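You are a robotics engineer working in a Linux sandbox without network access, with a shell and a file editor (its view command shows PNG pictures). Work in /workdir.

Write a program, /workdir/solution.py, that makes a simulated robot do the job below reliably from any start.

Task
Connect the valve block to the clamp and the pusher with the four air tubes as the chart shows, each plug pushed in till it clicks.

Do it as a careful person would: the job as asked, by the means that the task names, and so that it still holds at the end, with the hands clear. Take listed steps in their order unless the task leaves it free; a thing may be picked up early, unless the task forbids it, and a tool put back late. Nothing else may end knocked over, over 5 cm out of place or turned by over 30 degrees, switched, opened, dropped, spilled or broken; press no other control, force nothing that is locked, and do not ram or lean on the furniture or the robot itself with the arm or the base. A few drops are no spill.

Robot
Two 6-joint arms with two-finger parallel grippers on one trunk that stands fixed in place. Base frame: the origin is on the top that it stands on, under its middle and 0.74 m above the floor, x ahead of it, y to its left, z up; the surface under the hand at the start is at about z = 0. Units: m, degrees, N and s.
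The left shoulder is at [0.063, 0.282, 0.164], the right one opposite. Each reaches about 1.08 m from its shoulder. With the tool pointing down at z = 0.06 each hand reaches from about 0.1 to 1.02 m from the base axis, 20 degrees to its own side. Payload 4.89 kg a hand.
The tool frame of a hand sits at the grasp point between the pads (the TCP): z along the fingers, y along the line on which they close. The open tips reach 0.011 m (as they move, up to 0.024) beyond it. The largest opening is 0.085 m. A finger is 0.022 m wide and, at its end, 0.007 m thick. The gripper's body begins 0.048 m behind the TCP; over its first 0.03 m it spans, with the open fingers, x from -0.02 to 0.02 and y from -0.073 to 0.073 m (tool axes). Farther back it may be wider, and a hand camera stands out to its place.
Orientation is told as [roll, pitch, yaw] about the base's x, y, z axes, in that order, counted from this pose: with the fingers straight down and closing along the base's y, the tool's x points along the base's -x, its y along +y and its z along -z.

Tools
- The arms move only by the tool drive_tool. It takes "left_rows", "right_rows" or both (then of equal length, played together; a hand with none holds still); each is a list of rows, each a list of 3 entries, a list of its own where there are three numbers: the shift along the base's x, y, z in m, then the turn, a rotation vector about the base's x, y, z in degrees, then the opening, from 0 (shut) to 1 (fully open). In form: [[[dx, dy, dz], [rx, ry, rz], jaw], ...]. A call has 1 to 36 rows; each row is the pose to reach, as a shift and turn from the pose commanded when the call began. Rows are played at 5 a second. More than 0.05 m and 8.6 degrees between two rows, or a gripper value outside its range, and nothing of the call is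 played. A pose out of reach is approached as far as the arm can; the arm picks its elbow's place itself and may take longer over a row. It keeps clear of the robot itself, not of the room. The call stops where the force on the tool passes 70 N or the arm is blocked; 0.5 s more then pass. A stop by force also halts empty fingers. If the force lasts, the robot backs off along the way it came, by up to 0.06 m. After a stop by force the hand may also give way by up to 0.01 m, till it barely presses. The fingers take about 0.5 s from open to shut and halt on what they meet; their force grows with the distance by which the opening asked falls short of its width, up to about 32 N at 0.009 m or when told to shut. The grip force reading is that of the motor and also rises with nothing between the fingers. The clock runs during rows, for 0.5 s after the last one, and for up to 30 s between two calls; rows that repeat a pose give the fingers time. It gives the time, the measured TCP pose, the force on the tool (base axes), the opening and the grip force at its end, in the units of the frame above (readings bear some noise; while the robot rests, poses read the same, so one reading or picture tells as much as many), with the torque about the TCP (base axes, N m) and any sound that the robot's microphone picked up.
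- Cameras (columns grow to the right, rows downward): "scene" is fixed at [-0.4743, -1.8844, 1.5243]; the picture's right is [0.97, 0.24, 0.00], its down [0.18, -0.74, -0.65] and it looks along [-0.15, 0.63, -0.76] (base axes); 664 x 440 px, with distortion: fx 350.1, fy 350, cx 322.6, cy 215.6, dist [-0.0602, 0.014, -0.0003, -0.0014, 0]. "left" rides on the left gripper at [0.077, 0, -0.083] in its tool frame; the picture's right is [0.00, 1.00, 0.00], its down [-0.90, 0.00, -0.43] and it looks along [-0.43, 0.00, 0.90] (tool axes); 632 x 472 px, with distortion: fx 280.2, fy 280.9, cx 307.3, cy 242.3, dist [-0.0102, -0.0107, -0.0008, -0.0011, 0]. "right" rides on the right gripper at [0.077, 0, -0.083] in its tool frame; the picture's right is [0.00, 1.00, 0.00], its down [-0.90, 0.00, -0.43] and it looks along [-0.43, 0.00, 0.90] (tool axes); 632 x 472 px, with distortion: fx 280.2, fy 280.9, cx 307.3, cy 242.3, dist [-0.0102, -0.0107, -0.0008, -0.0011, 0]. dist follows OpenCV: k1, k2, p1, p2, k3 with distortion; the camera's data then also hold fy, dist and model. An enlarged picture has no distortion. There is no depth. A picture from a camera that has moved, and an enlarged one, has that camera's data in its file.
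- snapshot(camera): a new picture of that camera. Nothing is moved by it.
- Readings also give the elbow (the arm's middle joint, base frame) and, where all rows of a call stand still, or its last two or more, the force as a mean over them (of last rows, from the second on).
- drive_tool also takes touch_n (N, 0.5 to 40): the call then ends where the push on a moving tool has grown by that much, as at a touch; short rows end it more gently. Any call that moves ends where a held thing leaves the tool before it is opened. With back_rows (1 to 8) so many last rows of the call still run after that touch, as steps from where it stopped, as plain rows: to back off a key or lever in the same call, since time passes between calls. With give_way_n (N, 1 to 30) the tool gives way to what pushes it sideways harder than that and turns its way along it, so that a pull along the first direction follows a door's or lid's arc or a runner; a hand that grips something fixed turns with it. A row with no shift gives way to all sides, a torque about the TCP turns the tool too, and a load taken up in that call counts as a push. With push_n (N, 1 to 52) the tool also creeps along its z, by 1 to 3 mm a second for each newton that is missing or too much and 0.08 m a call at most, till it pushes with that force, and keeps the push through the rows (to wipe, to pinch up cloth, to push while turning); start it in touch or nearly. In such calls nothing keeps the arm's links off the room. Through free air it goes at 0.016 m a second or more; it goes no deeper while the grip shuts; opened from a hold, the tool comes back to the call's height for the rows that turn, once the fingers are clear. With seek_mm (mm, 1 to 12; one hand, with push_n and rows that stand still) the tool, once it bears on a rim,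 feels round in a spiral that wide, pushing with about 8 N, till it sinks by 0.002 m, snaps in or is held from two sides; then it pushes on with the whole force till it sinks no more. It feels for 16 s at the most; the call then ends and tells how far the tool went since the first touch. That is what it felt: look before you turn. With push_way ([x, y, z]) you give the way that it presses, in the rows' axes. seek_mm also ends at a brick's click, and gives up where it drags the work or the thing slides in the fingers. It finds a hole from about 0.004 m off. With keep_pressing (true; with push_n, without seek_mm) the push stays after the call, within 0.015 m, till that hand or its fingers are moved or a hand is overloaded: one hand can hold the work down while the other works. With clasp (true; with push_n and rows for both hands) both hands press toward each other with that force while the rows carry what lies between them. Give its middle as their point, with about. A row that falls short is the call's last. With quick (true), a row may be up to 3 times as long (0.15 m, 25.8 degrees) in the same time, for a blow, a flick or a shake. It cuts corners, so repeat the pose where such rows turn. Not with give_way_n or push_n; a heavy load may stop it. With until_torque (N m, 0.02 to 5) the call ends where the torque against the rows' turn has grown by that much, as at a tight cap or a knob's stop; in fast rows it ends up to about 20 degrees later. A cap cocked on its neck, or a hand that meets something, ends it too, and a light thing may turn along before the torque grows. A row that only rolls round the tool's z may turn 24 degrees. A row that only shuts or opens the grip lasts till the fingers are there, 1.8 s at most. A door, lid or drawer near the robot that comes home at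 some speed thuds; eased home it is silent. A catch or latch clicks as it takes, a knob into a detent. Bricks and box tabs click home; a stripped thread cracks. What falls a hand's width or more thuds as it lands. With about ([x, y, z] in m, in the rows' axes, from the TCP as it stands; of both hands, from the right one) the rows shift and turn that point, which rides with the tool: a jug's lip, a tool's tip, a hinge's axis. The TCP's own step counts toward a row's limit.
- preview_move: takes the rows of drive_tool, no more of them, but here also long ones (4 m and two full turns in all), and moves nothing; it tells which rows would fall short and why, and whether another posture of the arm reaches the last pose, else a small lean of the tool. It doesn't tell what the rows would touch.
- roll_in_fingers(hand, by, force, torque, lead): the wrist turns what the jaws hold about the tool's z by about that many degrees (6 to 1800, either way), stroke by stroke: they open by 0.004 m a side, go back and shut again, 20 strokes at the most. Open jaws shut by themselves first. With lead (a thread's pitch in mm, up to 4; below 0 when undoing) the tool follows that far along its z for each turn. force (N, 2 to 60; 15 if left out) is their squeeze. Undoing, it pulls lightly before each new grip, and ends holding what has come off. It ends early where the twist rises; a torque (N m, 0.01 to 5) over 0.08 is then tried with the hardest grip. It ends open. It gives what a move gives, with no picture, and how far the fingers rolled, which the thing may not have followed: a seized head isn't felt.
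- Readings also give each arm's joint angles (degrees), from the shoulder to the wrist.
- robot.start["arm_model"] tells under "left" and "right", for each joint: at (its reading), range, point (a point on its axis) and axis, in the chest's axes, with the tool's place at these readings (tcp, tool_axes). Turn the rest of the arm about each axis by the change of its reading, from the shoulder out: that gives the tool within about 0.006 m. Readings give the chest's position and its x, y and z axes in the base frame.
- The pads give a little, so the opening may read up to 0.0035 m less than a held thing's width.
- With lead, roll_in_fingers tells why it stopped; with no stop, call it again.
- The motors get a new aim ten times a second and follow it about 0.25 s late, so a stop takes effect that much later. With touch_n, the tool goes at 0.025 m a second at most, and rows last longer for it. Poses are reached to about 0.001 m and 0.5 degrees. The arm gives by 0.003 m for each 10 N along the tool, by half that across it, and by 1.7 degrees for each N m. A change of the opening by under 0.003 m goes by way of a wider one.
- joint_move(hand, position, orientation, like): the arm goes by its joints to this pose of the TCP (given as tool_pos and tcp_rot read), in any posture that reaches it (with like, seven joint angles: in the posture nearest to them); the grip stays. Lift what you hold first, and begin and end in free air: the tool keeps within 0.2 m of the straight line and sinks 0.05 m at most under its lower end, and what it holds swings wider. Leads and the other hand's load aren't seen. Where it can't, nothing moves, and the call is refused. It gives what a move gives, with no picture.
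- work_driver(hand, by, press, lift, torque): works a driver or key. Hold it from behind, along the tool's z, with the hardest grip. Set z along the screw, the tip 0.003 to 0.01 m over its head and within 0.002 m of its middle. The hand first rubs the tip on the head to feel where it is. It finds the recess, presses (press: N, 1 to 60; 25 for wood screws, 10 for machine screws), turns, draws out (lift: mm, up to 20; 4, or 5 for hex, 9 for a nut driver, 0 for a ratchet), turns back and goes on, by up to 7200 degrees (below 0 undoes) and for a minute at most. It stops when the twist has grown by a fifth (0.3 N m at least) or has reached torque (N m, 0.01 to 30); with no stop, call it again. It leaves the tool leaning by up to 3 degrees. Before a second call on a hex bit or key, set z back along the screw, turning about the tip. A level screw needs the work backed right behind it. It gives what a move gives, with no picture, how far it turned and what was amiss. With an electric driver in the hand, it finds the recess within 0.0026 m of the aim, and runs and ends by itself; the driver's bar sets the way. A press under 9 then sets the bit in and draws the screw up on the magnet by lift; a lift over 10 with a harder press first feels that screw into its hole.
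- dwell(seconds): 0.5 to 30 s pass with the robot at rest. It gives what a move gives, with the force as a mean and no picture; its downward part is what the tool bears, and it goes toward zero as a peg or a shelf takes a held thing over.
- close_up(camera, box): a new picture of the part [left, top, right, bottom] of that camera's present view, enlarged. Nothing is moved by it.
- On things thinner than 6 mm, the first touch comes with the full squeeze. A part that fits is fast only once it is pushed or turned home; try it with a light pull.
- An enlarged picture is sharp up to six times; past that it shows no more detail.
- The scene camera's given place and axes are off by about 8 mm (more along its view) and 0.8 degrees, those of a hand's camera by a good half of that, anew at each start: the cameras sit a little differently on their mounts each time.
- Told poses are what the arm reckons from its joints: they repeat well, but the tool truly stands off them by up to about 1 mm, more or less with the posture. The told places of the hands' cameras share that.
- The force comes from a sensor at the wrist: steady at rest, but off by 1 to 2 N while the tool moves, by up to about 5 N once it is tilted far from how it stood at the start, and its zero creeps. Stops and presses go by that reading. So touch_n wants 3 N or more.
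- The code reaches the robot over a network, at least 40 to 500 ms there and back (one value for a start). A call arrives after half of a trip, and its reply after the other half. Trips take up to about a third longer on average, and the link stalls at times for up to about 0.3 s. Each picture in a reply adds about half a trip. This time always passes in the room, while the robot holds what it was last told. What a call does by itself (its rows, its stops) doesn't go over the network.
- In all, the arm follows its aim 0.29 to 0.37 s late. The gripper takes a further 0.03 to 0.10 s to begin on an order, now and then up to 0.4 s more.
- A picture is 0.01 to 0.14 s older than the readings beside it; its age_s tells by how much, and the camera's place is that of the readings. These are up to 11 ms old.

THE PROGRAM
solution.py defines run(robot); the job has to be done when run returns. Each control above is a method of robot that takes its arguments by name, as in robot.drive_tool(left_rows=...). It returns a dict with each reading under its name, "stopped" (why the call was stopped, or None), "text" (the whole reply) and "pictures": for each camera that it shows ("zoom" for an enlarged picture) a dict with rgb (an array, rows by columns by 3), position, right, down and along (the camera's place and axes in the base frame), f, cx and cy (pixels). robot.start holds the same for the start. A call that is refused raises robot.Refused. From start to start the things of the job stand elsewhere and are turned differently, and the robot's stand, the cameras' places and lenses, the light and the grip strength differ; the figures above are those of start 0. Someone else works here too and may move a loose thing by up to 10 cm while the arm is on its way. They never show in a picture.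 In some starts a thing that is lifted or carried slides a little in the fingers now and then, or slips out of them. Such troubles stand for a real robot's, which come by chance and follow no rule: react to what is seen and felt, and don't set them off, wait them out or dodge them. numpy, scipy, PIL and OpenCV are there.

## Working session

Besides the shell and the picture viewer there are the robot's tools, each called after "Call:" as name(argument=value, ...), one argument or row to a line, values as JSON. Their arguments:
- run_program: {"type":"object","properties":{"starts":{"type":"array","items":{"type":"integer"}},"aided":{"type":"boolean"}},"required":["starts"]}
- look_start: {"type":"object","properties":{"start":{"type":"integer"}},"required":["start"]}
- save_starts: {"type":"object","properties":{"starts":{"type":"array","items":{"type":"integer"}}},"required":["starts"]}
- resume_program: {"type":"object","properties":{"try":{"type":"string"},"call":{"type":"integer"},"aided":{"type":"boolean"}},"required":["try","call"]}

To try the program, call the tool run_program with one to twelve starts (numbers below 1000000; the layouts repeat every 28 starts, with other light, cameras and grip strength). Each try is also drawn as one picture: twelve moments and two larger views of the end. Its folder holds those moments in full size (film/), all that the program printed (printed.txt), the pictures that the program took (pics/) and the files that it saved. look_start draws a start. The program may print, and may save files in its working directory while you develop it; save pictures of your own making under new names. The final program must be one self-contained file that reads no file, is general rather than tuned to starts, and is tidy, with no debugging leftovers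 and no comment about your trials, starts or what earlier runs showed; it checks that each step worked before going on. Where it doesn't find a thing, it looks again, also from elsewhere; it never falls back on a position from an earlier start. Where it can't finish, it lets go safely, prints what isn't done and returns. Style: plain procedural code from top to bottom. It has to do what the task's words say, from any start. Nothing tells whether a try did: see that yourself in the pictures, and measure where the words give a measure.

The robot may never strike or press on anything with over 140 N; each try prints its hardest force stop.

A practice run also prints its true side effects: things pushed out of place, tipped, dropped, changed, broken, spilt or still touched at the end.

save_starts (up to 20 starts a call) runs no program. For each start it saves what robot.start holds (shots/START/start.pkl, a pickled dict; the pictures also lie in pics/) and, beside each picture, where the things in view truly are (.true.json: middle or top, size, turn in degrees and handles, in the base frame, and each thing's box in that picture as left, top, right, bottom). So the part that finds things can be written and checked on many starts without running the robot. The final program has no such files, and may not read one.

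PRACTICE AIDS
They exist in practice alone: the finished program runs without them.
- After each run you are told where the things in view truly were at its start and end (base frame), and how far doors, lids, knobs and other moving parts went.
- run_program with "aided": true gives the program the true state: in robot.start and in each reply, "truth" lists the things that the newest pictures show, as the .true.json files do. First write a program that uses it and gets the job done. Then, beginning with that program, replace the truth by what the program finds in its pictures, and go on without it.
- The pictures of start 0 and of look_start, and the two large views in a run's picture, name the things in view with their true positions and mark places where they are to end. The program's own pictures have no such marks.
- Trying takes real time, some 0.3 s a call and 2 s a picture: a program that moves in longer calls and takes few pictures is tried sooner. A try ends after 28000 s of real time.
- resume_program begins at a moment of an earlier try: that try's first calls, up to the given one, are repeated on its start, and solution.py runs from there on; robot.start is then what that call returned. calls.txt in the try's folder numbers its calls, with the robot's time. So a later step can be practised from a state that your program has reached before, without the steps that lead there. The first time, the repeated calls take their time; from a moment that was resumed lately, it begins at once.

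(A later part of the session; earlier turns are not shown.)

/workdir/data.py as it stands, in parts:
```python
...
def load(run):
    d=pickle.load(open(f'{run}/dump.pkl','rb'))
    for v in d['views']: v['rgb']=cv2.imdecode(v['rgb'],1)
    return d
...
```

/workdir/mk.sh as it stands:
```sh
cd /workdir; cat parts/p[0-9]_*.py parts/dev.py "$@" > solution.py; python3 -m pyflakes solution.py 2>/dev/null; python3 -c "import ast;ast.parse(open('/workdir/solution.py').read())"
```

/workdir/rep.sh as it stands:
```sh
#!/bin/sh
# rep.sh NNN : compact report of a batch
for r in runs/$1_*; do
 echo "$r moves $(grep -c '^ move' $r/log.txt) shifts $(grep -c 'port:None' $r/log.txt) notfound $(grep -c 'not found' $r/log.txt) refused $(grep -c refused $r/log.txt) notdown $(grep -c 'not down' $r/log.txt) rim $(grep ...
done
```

Call:
run_program(
  starts=[282,283,284,290,300,304,291,281,299,302,297,293],
)

```text
start 282: the program ran to its end; ended at 332 s after 174 calls; force stops 0; side effects: none; picture: runs/020_start282/film.png
truly, at the start (base frame, m): black tube plug middle [0.348, 0.257, 0.007], turned -69.0 degrees; black tube plug middle [0.341, -0.146, 0.007], turned -91.0 degrees; black tube plug middle [0.345, 0.014, 0.007], turned -90.0 degrees; tubing chart middle [0.662, 0.101, 0.133], turned -92.0 degrees; parts bin middle [0.65, -0.45, 0.063], turned -93.0 degrees
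truly, at the end (base frame, m): blue air tube middle [0.314, 0.136, 0.04]; blue tube plug middle [0.394, 0.055, 0.049], turned -90.0 degrees; blue tube plug middle [0.394, 0.22, 0.049], turned -91.0 degrees; blue air tube middle [0.314, -0.077, 0.043]; blue tube plug middle [0.394, -0.16, 0.05], turned -90.0 degrees; blue tube plug middle [0.394, 0.005, 0.05], turned -90.0 degrees; black air tube middle [0.319, 0.202, 0.043]; black tube plug middle [0.394, 0.105, 0.05], turned -90.0 degrees; black tube plug middle [0.394, 0.3, 0.049], turned -90.0 degrees; black air tube middle [0.32, -0.141, 0.041]; black tube plug middle [0.394, -0.24, 0.05], turned -90.0 degrees; black tube plug middle [0.394, -0.045, 0.05], turned -90.0 degrees
Port 1 to CLAMP OPEN with a black tube: connected.
Port 2 to CLAMP SHUT with a blue tube: connected.
Port 3 to PUSHER SHUT with a blue tube: connected.
Port 4 to PUSHER OPEN with a black tube: connected.

start 283: the program ran to its end; ended at 232 s after 161 calls; force stops 0; side effects: none; picture: runs/020_start283/film.png
truly, at the start (base frame, m): blue air tube middle [0.261, 0.117, 0.003]; blue tube plug middle [0.349, 0.045, 0.007], turned -85.0 degrees; blue tube plug middle [0.335, 0.204, 0.007], turned -85.0 degrees; black air tube middle [0.252, 0.225, 0.006]; black tube plug middle [0.344, 0.165, 0.008], turned -78.0 degrees; black tube plug middle [0.322, 0.304, 0.007], turned -90.0 degrees; black air tube middle [0.242, -0.068, 0.003]; black tube plug middle [0.302, -0.165, 0.007], turned -104.0 degrees; black tube plug middle [0.34, -0.009, 0.007], turned -104.0 degrees; tubing chart middle [0.635, 0.095, 0.133], turned -94.0 degrees
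truly, at the end (base frame, m): blue air tube middle [0.314, 0.138, 0.042]; blue tube plug middle [0.395, 0.055, 0.05], turned -90.0 degrees; blue tube plug middle [0.394, 0.22, 0.05], turned -90.0 degrees; blue air tube middle [0.314, -0.077, 0.044]; blue tube plug middle [0.394, -0.16, 0.05], turned -90.0 degrees; blue tube plug middle [0.394, 0.005, 0.05], turned -90.0 degrees; black air tube middle [0.32, 0.202, 0.045]; black tube plug middle [0.394, 0.105, 0.05], turned -90.0 degrees; black tube plug middle [0.394, 0.3, 0.05], turned -90.0 degrees; black air tube middle [0.32, -0.142, 0.042]; black tube plug middle [0.394, -0.24, 0.05], turned -90.0 degrees; black tube plug middle [0.394, -0.045, 0.05], turned -90.0 degrees
Port 1 to CLAMP OPEN with a black tube: connected.
Port 2 to CLAMP SHUT with a blue tube: connected.
Port 3 to PUSHER SHUT with a blue tube: connected.
Port 4 to PUSHER OPEN with a black tube: connected.

start 284: the program ran to its end; ended at 284 s after 182 calls; force stops 0; side effects: none; picture: runs/020_start284/film.png
truly, at the start (base frame, m): blue air tube middle [0.207, 0.139, 0.003]; blue air tube middle [0.238, -0.271, 0.003]; blue tube plug middle [0.344, -0.227, 0.007], turned -112.0 degrees; black tube plug middle [0.371, 0.448, 0.007], turned -125.0 degrees; black air tube middle [0.207, -0.093, 0.003]; tubing chart middle [0.64, 0.167, 0.133], turned -83.0 degrees; parts bin middle [0.65, -0.45, 0.063], turned -93.0 degrees
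truly, at the end (base frame, m): blue air tube middle [0.314, 0.137, 0.041]; blue tube plug middle [0.394, 0.055, 0.05], turned -90.0 degrees; blue tube plug middle [0.394, 0.22, 0.05], turned -90.0 degrees; blue air tube middle [0.314, -0.077, 0.043]; blue tube plug middle [0.394, -0.16, 0.05], turned -89.0 degrees; blue tube plug middle [0.394, 0.005, 0.05], turned -90.0 degrees; black air tube middle [0.32, 0.202, 0.044]; black tube plug middle [0.394, 0.105, 0.049], turned -90.0 degrees; black tube plug middle [0.394, 0.3, 0.05], turned -90.0 degrees; black air tube middle [0.32, -0.143, 0.041]; black tube plug middle [0.394, -0.24, 0.05], turned -90.0 degrees; black tube plug middle [0.394, -0.045, 0.049], turned -90.0 degrees
Port 1 to CLAMP OPEN with a black tube: connected.
Port 2 to CLAMP SHUT with a blue tube: connected.
Port 3 to PUSHER SHUT with a blue tube: connected.
Port 4 to PUSHER OPEN with a black tube: connected.

start 290: the program ran to its end; ended at 348 s after 198 calls; force stops 0; side effects: none; picture: runs/020_start290/film.png
truly, at the start (base frame, m): blue air tube middle [0.234, 0.046, 0.006]; blue tube plug middle [0.337, -0.001, 0.007], turned -68.0 degrees; blue tube plug middle [0.281, 0.154, 0.009], turned -66.0 degrees; blue air tube middle [0.254, -0.136, 0.003]; blue tube plug middle [0.364, -0.144, 0.007], turned -140.0 degrees; black air tube middle [0.254, 0.176, 0.003]; black tube plug middle [0.34, 0.101, 0.007], turned -86.0 degrees; black tube plug middle [0.329, 0.261, 0.007], turned -86.0 degrees; black air tube middle [0.277, -0.121, 0.006]; black tube plug middle [0.344, -0.207, 0.007], turned -95.0 degrees; black tube plug middle [0.371, -0.061, 0.007], turned -102.0 degrees; tubing chart middle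 [0.662, -0.142, 0.133], turned -88.0 degrees
truly, at the end (base frame, m): blue air tube middle [0.314, 0.086, 0.047]; blue tube plug middle [0.394, 0.005, 0.05], turned -90.0 degrees; blue tube plug middle [0.394, 0.17, 0.05], turned -90.0 degrees; blue air tube middle [0.314, -0.129, 0.045]; blue tube plug middle [0.394, -0.21, 0.05], turned -90.0 degrees; blue tube plug middle [0.394, -0.045, 0.05], turned -90.0 degrees; black air tube middle [0.32, 0.151, 0.044]; black tube plug middle [0.394, 0.055, 0.05], turned -90.0 degrees; black tube plug middle [0.394, 0.25, 0.05], turned -90.0 degrees; black air tube middle [0.32, -0.191, 0.043]; black tube plug middle [0.394, -0.29, 0.05], turned -90.0 degrees; black tube plug middle [0.394, -0.095, 0.05], turned -90.0 degrees
Port 1 to CLAMP OPEN with a black tube: connected.
Port 2 to CLAMP SHUT with a blue tube: connected.
Port 3 to PUSHER SHUT with a blue tube: connected.
Port 4 to PUSHER OPEN with a black tube: connected.

start 300: the program ran to its end; ended at 274 s after 186 calls; force stops 0; side effects: none; picture: runs/020_start300/film.png
truly, at the start (base frame, m): blue air tube middle [0.267, 0.135, 0.003]; blue tube plug middle [0.35, 0.057, 0.007], turned -89.0 degrees; blue tube plug middle [0.347, 0.217, 0.007], turned -89.0 degrees; blue air tube middle [0.231, -0.281, 0.003]; blue tube plug middle [0.334, -0.232, 0.007], turned -110.0 degrees; black tube plug middle [0.267, 0.239, 0.007], turned -103.0 degrees; black tube plug middle [0.302, 0.395, 0.007], turned -103.0 degrees; black air tube middle [0.239, -0.049, 0.003]; black tube plug middle [0.292, -0.15, 0.007], turned -108.0 degrees; black tube plug middle [0.34, 0.002, 0.007], turned -108.0 degrees; tubing chart middle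 [0.635, -0.014, 0.133], turned -92.0 degrees; parts bin middle [0.65, -0.45, 0.063], turned -93.0 degrees
truly, at the end (base frame, m): blue air tube middle [0.314, 0.137, 0.041]; blue tube plug middle [0.394, 0.055, 0.05], turned -90.0 degrees; blue tube plug middle [0.394, 0.22, 0.049], turned -92.0 degrees; blue air tube middle [0.314, -0.077, 0.044]; blue tube plug middle [0.395, -0.16, 0.05], turned -90.0 degrees; blue tube plug middle [0.394, 0.005, 0.05], turned -90.0 degrees; black air tube middle [0.32, 0.202, 0.044]; black tube plug middle [0.394, 0.105, 0.049], turned -90.0 degrees; black tube plug middle [0.394, 0.3, 0.05], turned -90.0 degrees; black air tube middle [0.32, -0.142, 0.042]; black tube plug middle [0.395, -0.24, 0.05], turned -90.0 degrees; black tube plug middle [0.394, -0.045, 0.05], turned -90.0 degrees
Port 1 to CLAMP OPEN with a black tube: connected.
Port 2 to CLAMP SHUT with a blue tube: connected.
Port 3 to PUSHER SHUT with a blue tube: connected.
Port 4 to PUSHER OPEN with a black tube: connected.

start 304: the program ran to its end; ended at 318 s after 203 calls; force stops 0; side effects: none; picture: runs/020_start304/film.png
truly, at the start (base frame, m): blue air tube middle [0.232, 0.043, 0.006]; blue tube plug middle [0.312, -0.034, 0.008], turned -89.0 degrees; blue tube plug middle [0.316, 0.113, 0.007], turned -96.0 degrees; blue air tube middle [0.171, -0.272, 0.003]; blue tube plug middle [0.276, -0.317, 0.007], turned -69.0 degrees; blue tube plug middle [0.218, -0.168, 0.007], turned -69.0 degrees; black air tube middle [0.264, 0.394, 0.003]; black tube plug middle [0.346, 0.314, 0.007], turned -90.0 degrees; black tube plug middle [0.345, 0.474, 0.007], turned -90.0 degrees; black air tube middle [0.256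, 0.007, 0.003]; black tube plug middle [0.312, -0.091, 0.007], turned -104.0 degrees; black tube plug middle [0.357, 0.067, 0.007], turned -102.0 degrees; tubing chart middle [0.66, 0.075, 0.133], turned -90.0 degrees; parts bin middle [0.65, -0.45, 0.063], turned -93.0 degrees
truly, at the end (base frame, m): blue air tube middle [0.314, 0.135, 0.041]; blue tube plug middle [0.394, 0.055, 0.05], turned -90.0 degrees; blue tube plug middle [0.394, 0.22, 0.049], turned -91.0 degrees; blue air tube middle [0.314, -0.077, 0.04]; blue tube plug middle [0.394, -0.16, 0.05], turned -90.0 degrees; blue tube plug middle [0.394, 0.005, 0.05], turned -90.0 degrees; black air tube middle [0.319, 0.201, 0.044]; black tube plug middle [0.394, 0.105, 0.05], turned -90.0 degrees; black tube plug middle [0.394, 0.3, 0.049], turned -90.0 degrees; black air tube middle [0.32, -0.142, 0.044]; black tube plug middle [0.394, -0.24, 0.05], turned -90.0 degrees; black tube plug middle [0.394, -0.045, 0.05], turned -90.0 degrees
Port 1 to CLAMP OPEN with a black tube: connected.
Port 2 to CLAMP SHUT with a blue tube: connected.
Port 3 to PUSHER SHUT with a blue tube: connected.
Port 4 to PUSHER OPEN with a black tube: connected.

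start 291: the program ran to its end; ended at 716 s after 376 calls; force stops 0; side effects: none; picture: runs/020_start291/film.png
truly, at the start (base frame, m): blue air tube middle [0.118, 0.138, 0.003]; blue tube plug middle [0.171, 0.037, 0.007], turned -106.0 degrees; blue tube plug middle [0.221, 0.192, 0.007], turned -106.0 degrees; blue air tube middle [0.122, -0.189, 0.003]; blue tube plug middle [0.239, -0.17, 0.007], turned -123.0 degrees; black air tube middle [0.081, 0.155, 0.006]; black tube plug middle [0.189, 0.132, 0.008], turned -58.0 degrees; black tube plug middle [0.116, 0.257, 0.007], turned -66.0 degrees; black air tube middle [0.121, -0.141, 0.006]; black tube plug middle [0.205, -0.218, 0.007], turned -88.0 degrees; black tube plug middle [0.199, -0.061, 0.007], turned -90.0 degrees; tubing chart middle [0.547, -0.108, 0.133], turned -86.0 degrees; parts bin middle [0.55, -0.5, 0.063], turned -93.0 degrees
truly, at the end (base frame, m): blue air tube middle [0.214, 0.087, 0.042]; blue tube plug middle [0.294, 0.005, 0.05], turned -90.0 degrees; blue tube plug middle [0.294, 0.17, 0.05], turned -90.0 degrees; blue air tube middle [0.214, -0.127, 0.04]; blue tube plug middle [0.295, -0.21, 0.05], turned -91.0 degrees; blue tube plug middle [0.294, -0.045, 0.05], turned -90.0 degrees; black air tube middle [0.219, 0.151, 0.046]; black tube plug middle [0.294, 0.055, 0.05], turned -90.0 degrees; black tube plug middle [0.294, 0.25, 0.05], turned -89.0 degrees; black air tube middle [0.22, -0.193, 0.04]; black tube plug middle [0.295, -0.29, 0.05], turned -90.0 degrees; black tube plug middle [0.294, -0.095, 0.05], turned -89.0 degrees
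Port 1 to CLAMP OPEN with a black tube: connected.
Port 2 to CLAMP SHUT with a blue tube: connected.
Port 3 to PUSHER SHUT with a blue tube: connected.
Port 4 to PUSHER OPEN with a black tube: connected.

start 281: the program ran to its end; ended at 316 s after 199 calls; force stops 0; side effects: none; picture: runs/020_start281/film.png
truly, at the start (base frame, m): blue air tube middle [0.192, 0.057, 0.003]; blue tube plug middle [0.226, -0.037, 0.007], turned -112.0 degrees; blue tube plug middle [0.293, 0.056, 0.007], turned -139.0 degrees; blue air tube middle [0.178, -0.266, 0.003]; blue tube plug middle [0.281, -0.218, 0.007], turned -109.0 degrees; black air tube middle [0.147, 0.194, 0.003]; black tube plug middle [0.243, 0.208, 0.007], turned -30.0 degrees; black tube plug middle [0.169, 0.295, 0.007], turned -59.0 degrees; black air tube middle [0.176, 0.006, 0.006]; black tube plug middle [0.211, -0.103, 0.007], turned -118.0 degrees; black tube plug middle [0.282, 0.036, 0.007], turned -122.0 degrees; tubing chart middle [0.605, -0.107, 0.133], turned -93.0 degrees; parts bin middle [0.6, -0.55, 0.063], turned -93.0 degrees
truly, at the end (base frame, m): blue air tube middle [0.264, 0.037, 0.041]; blue tube plug middle [0.344, -0.045, 0.05], turned -90.0 degrees; blue tube plug middle [0.344, 0.12, 0.05], turned -90.0 degrees; blue air tube middle [0.264, -0.178, 0.044]; blue tube plug middle [0.345, -0.26, 0.05], turned -90.0 degrees; blue tube plug middle [0.345, -0.095, 0.05], turned -90.0 degrees; black air tube middle [0.27, 0.101, 0.045]; black tube plug middle [0.344, 0.005, 0.05], turned -90.0 degrees; black tube plug middle [0.344, 0.2, 0.049], turned -90.0 degrees; black air tube middle [0.27, -0.243, 0.042]; black tube plug middle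 [0.345, -0.34, 0.05], turned -90.0 degrees; black tube plug middle [0.344, -0.145, 0.05], turned -89.0 degrees
Port 1 to CLAMP OPEN with a black tube: connected.
Port 2 to CLAMP SHUT with a blue tube: connected.
Port 3 to PUSHER SHUT with a blue tube: connected.
Port 4 to PUSHER OPEN with a black tube: connected.

start 299: the program ran to its end; ended at 289 s after 183 calls; force stops 0; side effects: none; picture: runs/020_start299/film.png
truly, at the start (base frame, m): blue air tube middle [0.226, 0.223, 0.003]; blue tube plug middle [0.304, 0.14, 0.007], turned -92.0 degrees; blue tube plug middle [0.31, 0.3, 0.007], turned -92.0 degrees; blue air tube middle [0.244, -0.306, 0.003]; blue tube plug middle [0.344, -0.36, 0.007], turned -74.0 degrees; blue tube plug middle [0.3, -0.206, 0.007], turned -74.0 degrees; black air tube middle [0.237, 0.425, 0.003]; black tube plug middle [0.309, 0.337, 0.007], turned -96.0 degrees; black air tube middle [0.228, -0.01, 0.003]; black tube plug middle [0.31, -0.089, 0.007], turned -89.0 degrees; black tube plug middle [0.308, 0.071, 0.007], turned -89.0 degrees; tubing chart middle [0.596, 0.007, 0.133], turned -85.0 degrees
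truly, at the end (base frame, m): blue air tube middle [0.264, 0.188, 0.042]; blue tube plug middle [0.344, 0.105, 0.05], turned -90.0 degrees; blue tube plug middle [0.344, 0.27, 0.05], turned -90.0 degrees; blue air tube middle [0.264, -0.029, 0.046]; blue tube plug middle [0.344, -0.11, 0.05], turned -90.0 degrees; blue tube plug middle [0.344, 0.055, 0.05], turned -90.0 degrees; black air tube middle [0.269, 0.251, 0.044]; black tube plug middle [0.344, 0.155, 0.05], turned -91.0 degrees; black tube plug middle [0.344, 0.35, 0.049], turned -90.0 degrees; black air tube middle [0.27, -0.091, 0.043]; black tube plug middle [0.344, -0.19, 0.05], turned -90.0 degrees; black tube plug middle [0.344, 0.005, 0.05], turned -90.0 degrees
Port 1 to CLAMP OPEN with a black tube: connected.
Port 2 to CLAMP SHUT with a blue tube: connected.
Port 3 to PUSHER SHUT with a blue tube: connected.
Port 4 to PUSHER OPEN with a black tube: connected.

start 302: the program ran to its end; ended at 295 s after 172 calls; force stops 0; side effects: none; picture: runs/020_start302/film.png
truly, at the start (base frame, m): blue air tube middle [0.234, 0.094, 0.003]; blue tube plug middle [0.315, 0.015, 0.007], turned -90.0 degrees; blue tube plug middle [0.315, 0.175, 0.007], turned -90.0 degrees; blue tube plug middle [0.309, -0.156, 0.007], turned -111.0 degrees; black air tube middle [0.185, 0.296, 0.003]; black tube plug middle [0.28, 0.359, 0.007], turned -101.0 degrees; black air tube middle [0.228, -0.104, 0.006]; black tube plug middle [0.282, -0.205, 0.008], turned -107.0 degrees; black tube plug middle [0.328, -0.052, 0.007], turned -107.0 degrees; tubing chart middle [0.65, -0.057, 0.133], turned -89.0 degrees; parts bin middle [0.65, -0.5, 0.063], turned -93.0 degrees
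truly, at the end (base frame, m): blue air tube middle [0.314, 0.087, 0.043]; blue tube plug middle [0.394, 0.005, 0.05], turned -90.0 degrees; blue tube plug middle [0.394, 0.17, 0.05], turned -90.0 degrees; blue air tube middle [0.314, -0.127, 0.045]; blue tube plug middle [0.394, -0.21, 0.05], turned -90.0 degrees; blue tube plug middle [0.394, -0.045, 0.05], turned -90.0 degrees; black air tube middle [0.319, 0.152, 0.045]; black tube plug middle [0.394, 0.055, 0.05], turned -90.0 degrees; black tube plug middle [0.394, 0.25, 0.049], turned -90.0 degrees; black air tube middle [0.32, -0.191, 0.042]; black tube plug middle [0.394, -0.29, 0.05], turned -90.0 degrees; black tube plug middle [0.394, -0.095, 0.05], turned -90.0 degrees
Port 1 to CLAMP OPEN with a black tube: connected.
Port 2 to CLAMP SHUT with a blue tube: connected.
Port 3 to PUSHER SHUT with a blue tube: connected.
Port 4 to PUSHER OPEN with a black tube: connected.

start 297: the program ran to its end; ended at 304 s after 191 calls; force stops 0; side effects: none; picture: runs/020_start297/film.png
truly, at the start (base frame, m): blue air tube middle [0.235, 0.146, 0.003]; blue tube plug middle [0.307, 0.057, 0.007], turned -97.0 degrees; blue tube plug middle [0.325, 0.216, 0.007], turned -96.0 degrees; blue air tube middle [0.192, -0.3, 0.003]; blue tube plug middle [0.3, -0.338, 0.007], turned -65.0 degrees; blue tube plug middle [0.231, -0.193, 0.007], turned -65.0 degrees; black air tube middle [0.248, 0.261, 0.006]; black tube plug middle [0.327, 0.177, 0.008], turned -93.0 degrees; black tube plug middle [0.331, 0.337, 0.007], turned -93.0 degrees; black air tube middle [0.232, -0.085, 0.003]; black tube plug middle [0.328, -0.147, 0.007], turned -78.0 degrees; black tube plug middle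 [0.295, 0.01, 0.007], turned -78.0 degrees; tubing chart middle [0.637, 0.073, 0.133], turned -87.0 degrees; parts bin middle [0.65, -0.45, 0.063], turned -93.0 degrees
truly, at the end (base frame, m): blue air tube middle [0.314, 0.136, 0.044]; blue tube plug middle [0.394, 0.055, 0.05], turned -90.0 degrees; blue tube plug middle [0.395, 0.22, 0.05], turned -90.0 degrees; blue air tube middle [0.314, -0.077, 0.044]; blue tube plug middle [0.394, -0.16, 0.05], turned -90.0 degrees; blue tube plug middle [0.394, 0.005, 0.05], turned -90.0 degrees; black air tube middle [0.32, 0.204, 0.046]; black tube plug middle [0.394, 0.105, 0.05], turned -90.0 degrees; black tube plug middle [0.394, 0.3, 0.05], turned -90.0 degrees; black air tube middle [0.32, -0.143, 0.042]; black tube plug middle [0.394, -0.24, 0.05], turned -90.0 degrees; black tube plug middle [0.394, -0.045, 0.05], turned -90.0 degrees
Port 1 to CLAMP OPEN with a black tube: connected.
Port 2 to CLAMP SHUT with a blue tube: connected.
Port 3 to PUSHER SHUT with a blue tube: connected.
Port 4 to PUSHER OPEN with a black tube: connected.

start 293: the program ran to its end; ended at 299 s after 208 calls; force stops 0; side effects: none; picture: runs/020_start293/film.png
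truly, at the start (base frame, m): blue air tube middle [0.246, 0.131, 0.003]; blue tube plug middle [0.318, 0.043, 0.007], turned -97.0 degrees; blue tube plug middle [0.336, 0.202, 0.007], turned -97.0 degrees; blue air tube middle [0.246, -0.171, 0.003]; blue tube plug middle [0.342, -0.231, 0.007], turned -78.0 degrees; blue tube plug middle [0.31, -0.076, 0.007], turned -77.0 degrees; black air tube middle [0.212, 0.415, 0.003]; black tube plug middle [0.231, 0.303, 0.007], turned -126.0 degrees; black tube plug middle [0.324, 0.433, 0.007], turned -126.0 degrees; black air tube middle [0.236, -0.099, 0.006]; black tube plug middle [0.324, -0.173, 0.008], turned -86.0 degrees; black tube plug middle [0.309, -0.013, 0.007], turned -85.0 degrees; tubing chart middle [0.645, -0.033, 0.133], turned -95.0 degrees
truly, at the end (base frame, m): blue air tube middle [0.314, 0.137, 0.042]; blue tube plug middle [0.394, 0.055, 0.05], turned -90.0 degrees; blue tube plug middle [0.394, 0.22, 0.05], turned -90.0 degrees; blue air tube middle [0.314, -0.079, 0.045]; blue tube plug middle [0.395, -0.16, 0.05], turned -90.0 degrees; blue tube plug middle [0.394, 0.005, 0.05], turned -90.0 degrees; black air tube middle [0.32, 0.202, 0.046]; black tube plug middle [0.394, 0.105, 0.05], turned -90.0 degrees; black tube plug middle [0.394, 0.3, 0.05], turned -90.0 degrees; black air tube middle [0.32, -0.142, 0.042]; black tube plug middle [0.394, -0.24, 0.05], turned -90.0 degrees; black tube plug middle [0.394, -0.045, 0.05], turned -90.0 degrees
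Port 1 to CLAMP OPEN with a black tube: connected.
Port 2 to CLAMP SHUT with a blue tube: connected.
Port 3 to PUSHER SHUT with a blue tube: connected.
Port 4 to PUSHER OPEN with a black tube: connected.
```

View /workdir/runs/020_start291/film.png

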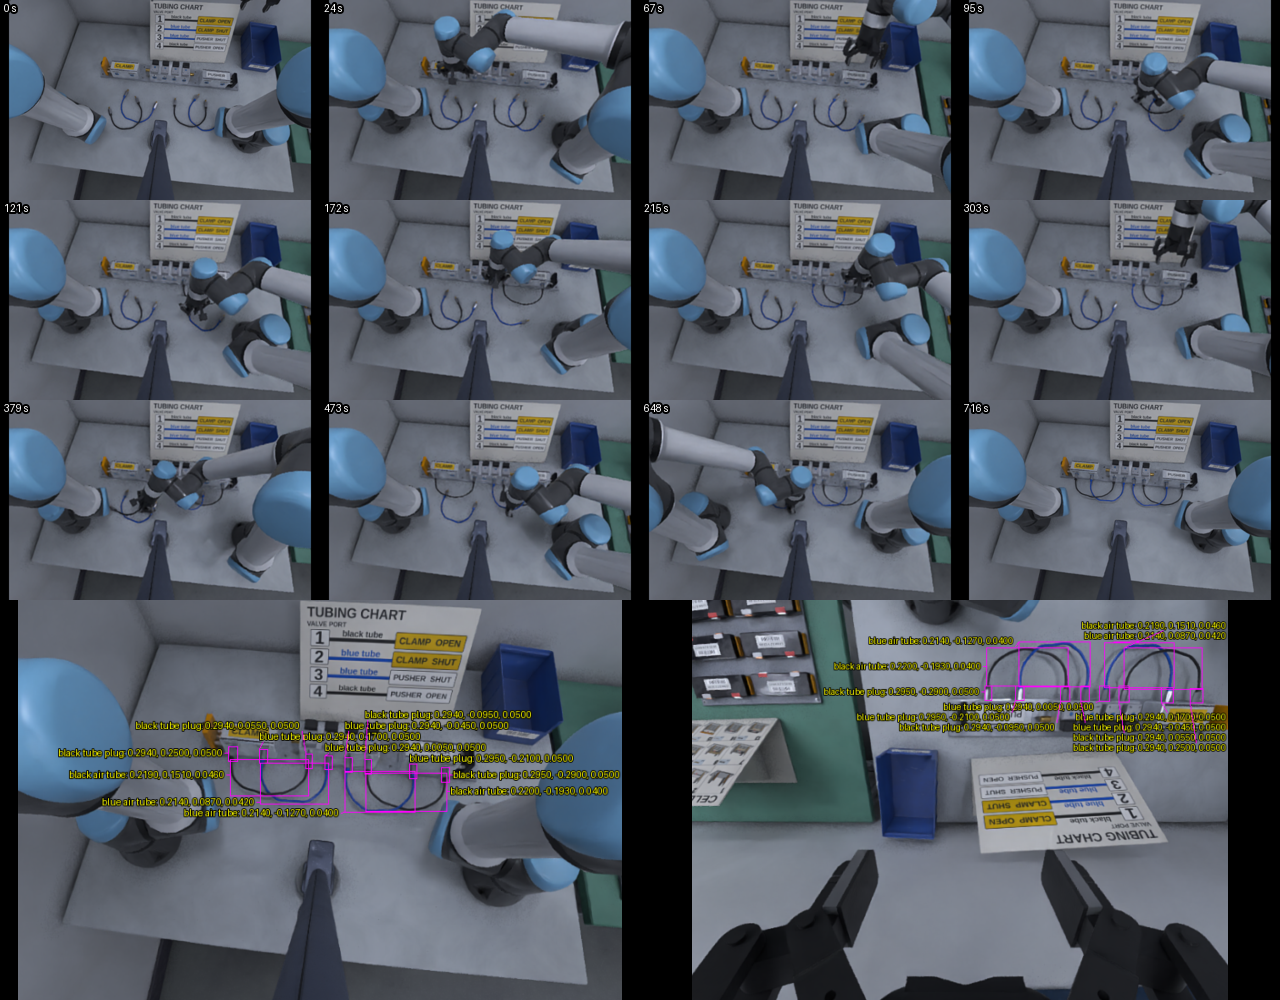

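```bash
cd /workdir && cp solution.py tmp/final_020.py && ls runs/020_start291 && ls runs/020_start291/pics | wc -l && head -20 runs/020_start291/calls.txt | cut -c1-260; for r in runs/020_*; do echo $r $(grep -ci 'thud' $r/calls.txt) $(grep -ci 'left the\|leaves\|slip' $r/calls.txt) $(grep -c snap\" $r/calls.txt); done
```

```text
calls.txt
film
film.png
pics
printed.txt
solution.py
158
1 3.1 s drive_tool
2 6.4 s drive_tool
3 6.8 s snapshot
4 7.5 s preview_move
5 9.1 s drive_tool
6 9.5 s snapshot
7 10.2 s preview_move
8 12.5 s drive_tool
9 12.9 s snapshot
10 13.6 s preview_move
11 16.9 s drive_tool
12 17.2 s snapshot
13 18.0 s preview_move
14 20.3 s drive_tool
15 20.8 s snapshot
16 21.5 s preview_move
17 23.5 s drive_tool
18 23.9 s snapshot
19 24.6 s preview_move
20 27.3 s drive_tool
runs/020_start281 0 0 0
runs/020_start282 0 0 0
runs/020_start283 0 0 0
runs/020_start284 0 0 0
runs/020_start290 0 0 0
runs/020_start291 0 0 0
runs/020_start293 0 0 0
runs/020_start297 0 0 0
runs/020_start299 0 0 0
runs/020_start300 0 0 0
runs/020_start302 0 0 0
runs/020_start304 0 0 0
```

```bash
cd /workdir && sh mk.sh && tail -3 solution.py
```

```text
            a=np.radians(t['yaw']+90); ti=np.radians(t['tilt']); d=np.array([np.cos(a)*np.sin(ti),np.sin(a)*np.sin(ti),-np.cos(ti)])
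            out.append(dict(colour=t['name'].split()[0],tip=np.array(t['centre'])+0.0235*d+[0,0,0.0004],yaw=(t['yaw']+270)%360-180,way=d))
    return out
```

Call:
run_program(
  starts=[291,319,347,375],
  aided=true,
)

```text
start 291: the program ran to its end; ended at 392 s after 208 calls; force stops 0; side effects: none; picture: runs/021_start291/film.png
truly, at the start (base frame, m): blue air tube middle [0.118, 0.138, 0.003]; blue tube plug middle [0.171, 0.037, 0.007], turned -106.0 degrees; blue tube plug middle [0.221, 0.192, 0.007], turned -106.0 degrees; blue air tube middle [0.122, -0.189, 0.003]; blue tube plug middle [0.239, -0.17, 0.007], turned -123.0 degrees; black air tube middle [0.081, 0.155, 0.006]; black tube plug middle [0.189, 0.132, 0.008], turned -58.0 degrees; black tube plug middle [0.116, 0.257, 0.007], turned -66.0 degrees; black air tube middle [0.121, -0.141, 0.006]; black tube plug middle [0.205, -0.218, 0.007], turned -88.0 degrees; black tube plug middle [0.199, -0.061, 0.007], turned -90.0 degrees; tubing chart middle [0.547, -0.108, 0.133], turned -86.0 degrees; parts bin middle [0.55, -0.5, 0.063], turned -93.0 degrees
truly, at the end (base frame, m): blue air tube middle [0.214, 0.087, 0.043]; blue tube plug middle [0.294, 0.005, 0.05], turned -90.0 degrees; blue tube plug middle [0.294, 0.17, 0.05], turned -90.0 degrees; blue air tube middle [0.214, -0.128, 0.045]; blue tube plug middle [0.295, -0.21, 0.05], turned -90.0 degrees; blue tube plug middle [0.294, -0.045, 0.05], turned -90.0 degrees; black air tube middle [0.219, 0.151, 0.046]; black tube plug middle [0.294, 0.055, 0.05], turned -90.0 degrees; black tube plug middle [0.294, 0.25, 0.05], turned -88.0 degrees; black air tube middle [0.22, -0.193, 0.042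]; black tube plug middle [0.295, -0.29, 0.05], turned -90.0 degrees; black tube plug middle [0.294, -0.095, 0.05], turned -89.0 degrees
Port 1 to CLAMP OPEN with a black tube: connected.
Port 2 to CLAMP SHUT with a blue tube: connected.
Port 3 to PUSHER SHUT with a blue tube: connected.
Port 4 to PUSHER OPEN with a black tube: connected.

start 319: the program ran to its end; ended at 382 s after 252 calls; force stops 0; side effects: none; picture: runs/021_start319/film.png
truly, at the start (base frame, m): blue air tube middle [0.118, 0.138, 0.003]; blue tube plug middle [0.171, 0.037, 0.007], turned -106.0 degrees; blue tube plug middle [0.221, 0.192, 0.007], turned -106.0 degrees; blue air tube middle [0.122, -0.189, 0.003]; blue tube plug middle [0.239, -0.17, 0.007], turned -123.0 degrees; black air tube middle [0.081, 0.155, 0.006]; black tube plug middle [0.189, 0.132, 0.008], turned -58.0 degrees; black tube plug middle [0.116, 0.257, 0.007], turned -66.0 degrees; black air tube middle [0.121, -0.141, 0.006]; black tube plug middle [0.205, -0.218, 0.007], turned -88.0 degrees; black tube plug middle [0.199, -0.061, 0.007], turned -90.0 degrees; parts bin middle [0.55, -0.5, 0.063], turned -93.0 degrees; tubing chart middle [0.547, -0.108, 0.133], turned -86.0 degrees
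truly, at the end (base frame, m): blue air tube middle [0.214, 0.086, 0.043]; blue tube plug middle [0.294, 0.005, 0.05], turned -90.0 degrees; blue tube plug middle [0.294, 0.17, 0.05], turned -90.0 degrees; blue air tube middle [0.214, -0.125, 0.043]; blue tube plug middle [0.294, -0.21, 0.05], turned -90.0 degrees; blue tube plug middle [0.294, -0.045, 0.05], turned -90.0 degrees; black air tube middle [0.22, 0.151, 0.047]; black tube plug middle [0.294, 0.055, 0.05], turned -90.0 degrees; black tube plug middle [0.294, 0.25, 0.05], turned -89.0 degrees; black air tube middle [0.22, -0.193, 0.041]; black tube plug middle [0.294, -0.29, 0.05], turned -90.0 degrees; black tube plug middle [0.294, -0.095, 0.05], turned -89.0 degrees
Port 1 to CLAMP OPEN with a black tube: connected.
Port 2 to CLAMP SHUT with a blue tube: connected.
Port 3 to PUSHER SHUT with a blue tube: connected.
Port 4 to PUSHER OPEN with a black tube: connected.

start 347: the program ran to its end; ended at 396 s after 218 calls; force stops 0; side effects: none; picture: runs/021_start347/film.png
truly, at the start (base frame, m): blue air tube middle [0.118, 0.138, 0.003]; blue tube plug middle [0.171, 0.037, 0.007], turned -106.0 degrees; blue tube plug middle [0.221, 0.192, 0.007], turned -106.0 degrees; blue air tube middle [0.122, -0.189, 0.003]; blue tube plug middle [0.239, -0.17, 0.007], turned -123.0 degrees; black air tube middle [0.081, 0.155, 0.006]; black tube plug middle [0.189, 0.132, 0.008], turned -58.0 degrees; black tube plug middle [0.116, 0.257, 0.007], turned -66.0 degrees; black air tube middle [0.121, -0.141, 0.006]; black tube plug middle [0.205, -0.218, 0.007], turned -88.0 degrees; black tube plug middle [0.199, -0.061, 0.007], turned -90.0 degrees; tubing chart middle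 [0.547, -0.108, 0.133], turned -86.0 degrees; parts bin middle [0.55, -0.5, 0.063], turned -93.0 degrees
truly, at the end (base frame, m): blue air tube middle [0.214, 0.087, 0.042]; blue tube plug middle [0.294, 0.005, 0.05], turned -90.0 degrees; blue tube plug middle [0.294, 0.17, 0.05], turned -90.0 degrees; blue air tube middle [0.214, -0.127, 0.045]; blue tube plug middle [0.294, -0.21, 0.05], turned -90.0 degrees; blue tube plug middle [0.294, -0.045, 0.05], turned -90.0 degrees; black air tube middle [0.22, 0.152, 0.046]; black tube plug middle [0.294, 0.055, 0.05], turned -90.0 degrees; black tube plug middle [0.294, 0.25, 0.05], turned -90.0 degrees; black air tube middle [0.22, -0.193, 0.042]; black tube plug middle [0.294, -0.29, 0.05], turned -90.0 degrees; black tube plug middle [0.294, -0.095, 0.05], turned -89.0 degrees
Port 1 to CLAMP OPEN with a black tube: connected.
Port 2 to CLAMP SHUT with a blue tube: connected.
Port 3 to PUSHER SHUT with a blue tube: connected.
Port 4 to PUSHER OPEN with a black tube: connected.

start 375: the program ran to its end; ended at 292 s after 196 calls; force stops 0; side effects: none; picture: runs/021_start375/film.png
truly, at the start (base frame, m): blue air tube middle [0.118, 0.138, 0.003]; blue tube plug middle [0.171, 0.037, 0.007], turned -106.0 degrees; blue tube plug middle [0.221, 0.192, 0.007], turned -106.0 degrees; blue air tube middle [0.122, -0.189, 0.003]; blue tube plug middle [0.239, -0.17, 0.007], turned -123.0 degrees; black air tube middle [0.081, 0.155, 0.006]; black tube plug middle [0.189, 0.132, 0.008], turned -58.0 degrees; black tube plug middle [0.116, 0.257, 0.007], turned -66.0 degrees; black air tube middle [0.121, -0.141, 0.006]; black tube plug middle [0.205, -0.218, 0.007],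 turned -88.0 degrees; black tube plug middle [0.199, -0.061, 0.007], turned -90.0 degrees; tubing chart middle [0.547, -0.108, 0.133], turned -86.0 degrees; parts bin middle [0.55, -0.5, 0.063], turned -93.0 degrees
truly, at the end (base frame, m): blue air tube middle [0.214, 0.087, 0.041]; blue tube plug middle [0.294, 0.005, 0.05], turned -90.0 degrees; blue tube plug middle [0.294, 0.17, 0.05], turned -90.0 degrees; blue air tube middle [0.214, -0.127, 0.044]; blue tube plug middle [0.294, -0.21, 0.049], turned -89.0 degrees; blue tube plug middle [0.294, -0.045, 0.05], turned -90.0 degrees; black air tube middle [0.22, 0.152, 0.045]; black tube plug middle [0.294, 0.055, 0.05], turned -91.0 degrees; black tube plug middle [0.294, 0.25, 0.05], turned -90.0 degrees; black air tube middle [0.22, -0.193, 0.041]; black tube plug middle [0.294, -0.29, 0.05], turned -90.0 degrees; black tube plug middle [0.294, -0.095, 0.05], turned -90.0 degrees
Port 1 to CLAMP OPEN with a black tube: connected.
Port 2 to CLAMP SHUT with a blue tube: connected.
Port 3 to PUSHER SHUT with a blue tube: connected.
Port 4 to PUSHER OPEN with a black tube: connected.
```

```bash
cd /workdir && sh rep.sh 021; ls runs/020_start291/pics | head -6; python3 - <<'E'
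import json,glob,re
calls=[l.split() for l in open('runs/020_start291/calls.txt')]
pics=[c for c in calls if c[3] in('snapshot','close_up')]
fs=sorted(glob.glob('runs/020_start291/pics/*.json'))
print(len(pics),len(fs))
for k,f in enumerate(fs):
    j=json.load(open(f))
    if k==0: print(j.keys())
    if k>=28: print(k,f.split('/')[-1],pics[k][:2] if len(pics)==len(fs) else '',[round(x,3) for x in j['position']])
E
```

```text
runs/021_start291 moves 12 shifts 3 notfound 0 refused 4 notdown 0 rim 0 hard 0 regrip 0 lost 1 stops 1 nohover 0 notdone 0
runs/021_start319 moves 16 shifts 6 notfound 0 refused 6 notdown 0 rim 0 hard 0 regrip 0 lost 2 stops 2 nohover 0 notdone 0
runs/021_start347 moves 13 shifts 5 notfound 0 refused 6 notdown 0 rim 0 hard 0 regrip 0 lost 0 stops 0 nohover 0 notdone 0
runs/021_start375 moves 11 shifts 3 notfound 0 refused 2 notdown 0 rim 0 hard 0 regrip 0 lost 0 stops 0 nohover 0 notdone 0
000_left.json
000_left.png
000_right.json
000_right.png
000_scene.json
000_scene.png
76 79
dict_keys(['position', 'right', 'down', 'along', 'f', 'cx', 'cy', 'fy', 'dist', 'model', 'age_s'])
28 135_zoom.json  [0.165, -0.209, 0.136]
29 145_right.json  [0.237, -0.165, 0.377]
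30 148_right.json  [0.187, -0.204, 0.16]
31 152_right.json  [0.236, -0.168, 0.377]
32 155_right.json  [0.187, -0.204, 0.161]
33 158_right.json  [0.236, -0.169, 0.377]
34 162_right.json  [0.187, -0.204, 0.16]
35 165_right.json  [0.236, -0.168, 0.378]
36 178_right.json  [0.236, -0.111, 0.378]
37 181_right.json  [0.177, -0.195, 0.168]
38 184_right.json  [0.236, -0.163, 0.377]
39 188_right.json  [0.178, -0.192, 0.169]
40 193_zoom.json  [0.184, -0.21, 0.151]
41 200_right.json  [0.236, -0.162, 0.377]
42 203_right.json  [0.177, -0.196, 0.169]
43 206_right.json  [0.236, -0.163, 0.378]
44 214_right.json  [0.236, -0.139, 0.378]
45 222_right.json  [0.236, 0.161, 0.377]
46 224_right.json  [0.236, 0.161, 0.377]
47 228_right.json  [0.126, 0.093, 0.176]
48 233_zoom.json  [0.193, 0.056, 0.158]
49 240_right.json  [0.235, 0.14, 0.377]
50 253_right.json  [0.236, 0.145, 0.378]
51 258_left.json  [0.185, 0.211, 0.169]
52 263_zoom.json  [0.184, 0.248, 0.15]
53 270_left.json  [0.237, -0.203, 0.377]
54 274_right.json  [0.178, -0.195, 0.169]
55 283_right.json  [0.236, -0.165, 0.378]
56 286_right.json  [0.175, -0.197, 0.168]
57 289_right.json  [0.237, -0.17, 0.377]
58 292_right.json  [0.176, -0.197, 0.169]
59 295_right.json  [0.236, -0.171, 0.378]
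60 303_right.json  [0.236, -0.123, 0.377]
61 315_right.json  [0.236, -0.117, 0.377]
62 318_right.json  [0.185, -0.202, 0.168]
63 321_right.json  [0.237, -0.17, 0.377]
64 324_right.json  [0.187, -0.199, 0.169]
65 330_zoom.json  [0.184, -0.21, 0.151]
66 344_right.json  [0.235, 0.16, 0.378]
67 348_left.json  [0.089, 0.061, 0.169]
68 357_left.json  [0.238, 0.061, 0.377]
69 360_left.json  [0.146, 0.017, 0.168]
70 365_zoom.json  [0.185, 0.003, 0.15]
71 371_left.json  [0.238, 0.05, 0.377]
72 383_left.json  [0.238, 0.074, 0.376]
73 395_left.json  [0.238, 0.08, 0.377]
74 406_left.json  [0.238, 0.076, 0.377]
75 411_right.json  [0.17, 0.155, 0.169]
76 416_zoom.json  [0.183, 0.17, 0.151]
77 422_right.json  [0.225, 0.11, 0.357]
78 424_right.json  [0.227, -0.149, 0.357]
```

```bash
cd /workdir && python3 - <<'E'
import cv2,numpy as np,glob
ns=['135_zoom','145_right','148_right','155_right','178_right','181_right','193_zoom','203_right','214_right','274_right','292_right','318_right']
ims=[]
for n in ns:
    im=cv2.resize(cv2.imread(f'runs/020_start291/pics/{n}.png'),(474,354)); cv2.putText(im,n,(5,20),0,0.6,(0,255,255),2); ims.append(im)
cv2.imwrite('tmp/m.png',np.vstack([np.hstack(ims[i:i+3]) for i in range(0,12,3)]))
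E
sed -n '120,200p' runs/020_start291/calls.txt | tr '\n' ';' | cut -c1-2500
```

```text
120 212.7 s drive_tool;121 213.2 s snapshot;122 214.9 s drive_tool;123 217.0 s drive_tool;124 217.4 s snapshot;125 219.0 s preview_move;126 221.4 s drive_tool;127 221.8 s snapshot;128 223.6 s drive_tool;129 225.8 s drive_tool;130 226.1 s snapshot;131 227.7 s preview_move;132 230.1 s drive_tool;133 230.6 s snapshot;134 232.3 s drive_tool;135 234.3 s drive_tool;136 234.7 s snapshot;137 236.5 s preview_move;138 240.5 s drive_tool;139 241.8 s drive_tool;140 244.4 s drive_tool;141 246.3 s drive_tool;142 248.2 s drive_tool;143 250.2 s drive_tool;144 251.9 s drive_tool;145 253.8 s drive_tool;146 257.2 s drive_tool;147 257.6 s snapshot;148 259.5 s preview_move;149 261.9 s drive_tool;150 262.3 s snapshot;151 264.2 s drive_tool;152 266.2 s drive_tool;153 266.6 s snapshot;154 268.4 s preview_move;155 270.8 s drive_tool;156 271.3 s snapshot;157 272.9 s drive_tool;158 275.6 s drive_tool;159 277.5 s drive_tool;160 279.6 s drive_tool;161 280.1 s close_up;162 282.2 s drive_tool;163 286.4 s drive_tool;164 288.1 s drive_tool;165 290.0 s drive_tool;166 292.1 s drive_tool;167 292.5 s snapshot;168 294.3 s preview_move;169 296.7 s drive_tool;170 297.2 s snapshot;171 299.0 s drive_tool;172 301.0 s drive_tool;173 301.4 s snapshot;174 303.1 s preview_move;175 306.7 s drive_tool;176 308.0 s drive_tool;177 310.6 s drive_tool;178 312.5 s drive_tool;179 315.7 s drive_tool;180 316.1 s snapshot;181 317.9 s preview_move;182 322.0 s drive_tool;183 323.3 s drive_tool;184 325.9 s drive_tool;185 327.8 s drive_tool;186 331.5 s drive_tool;187 331.9 s snapshot;188 334.8 s drive_tool;189 335.2 s snapshot;190 337.4 s preview_move;191 340.1 s drive_tool;192 340.5 s snapshot;193 342.4 s drive_tool;194 345.0 s drive_tool;195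 346.7 s drive_tool;196 349.6 s drive_tool;197 349.9 s close_up;198 352.9 s drive_tool;199 355.6 s drive_tool;200 357.3 s drive_tool;
```

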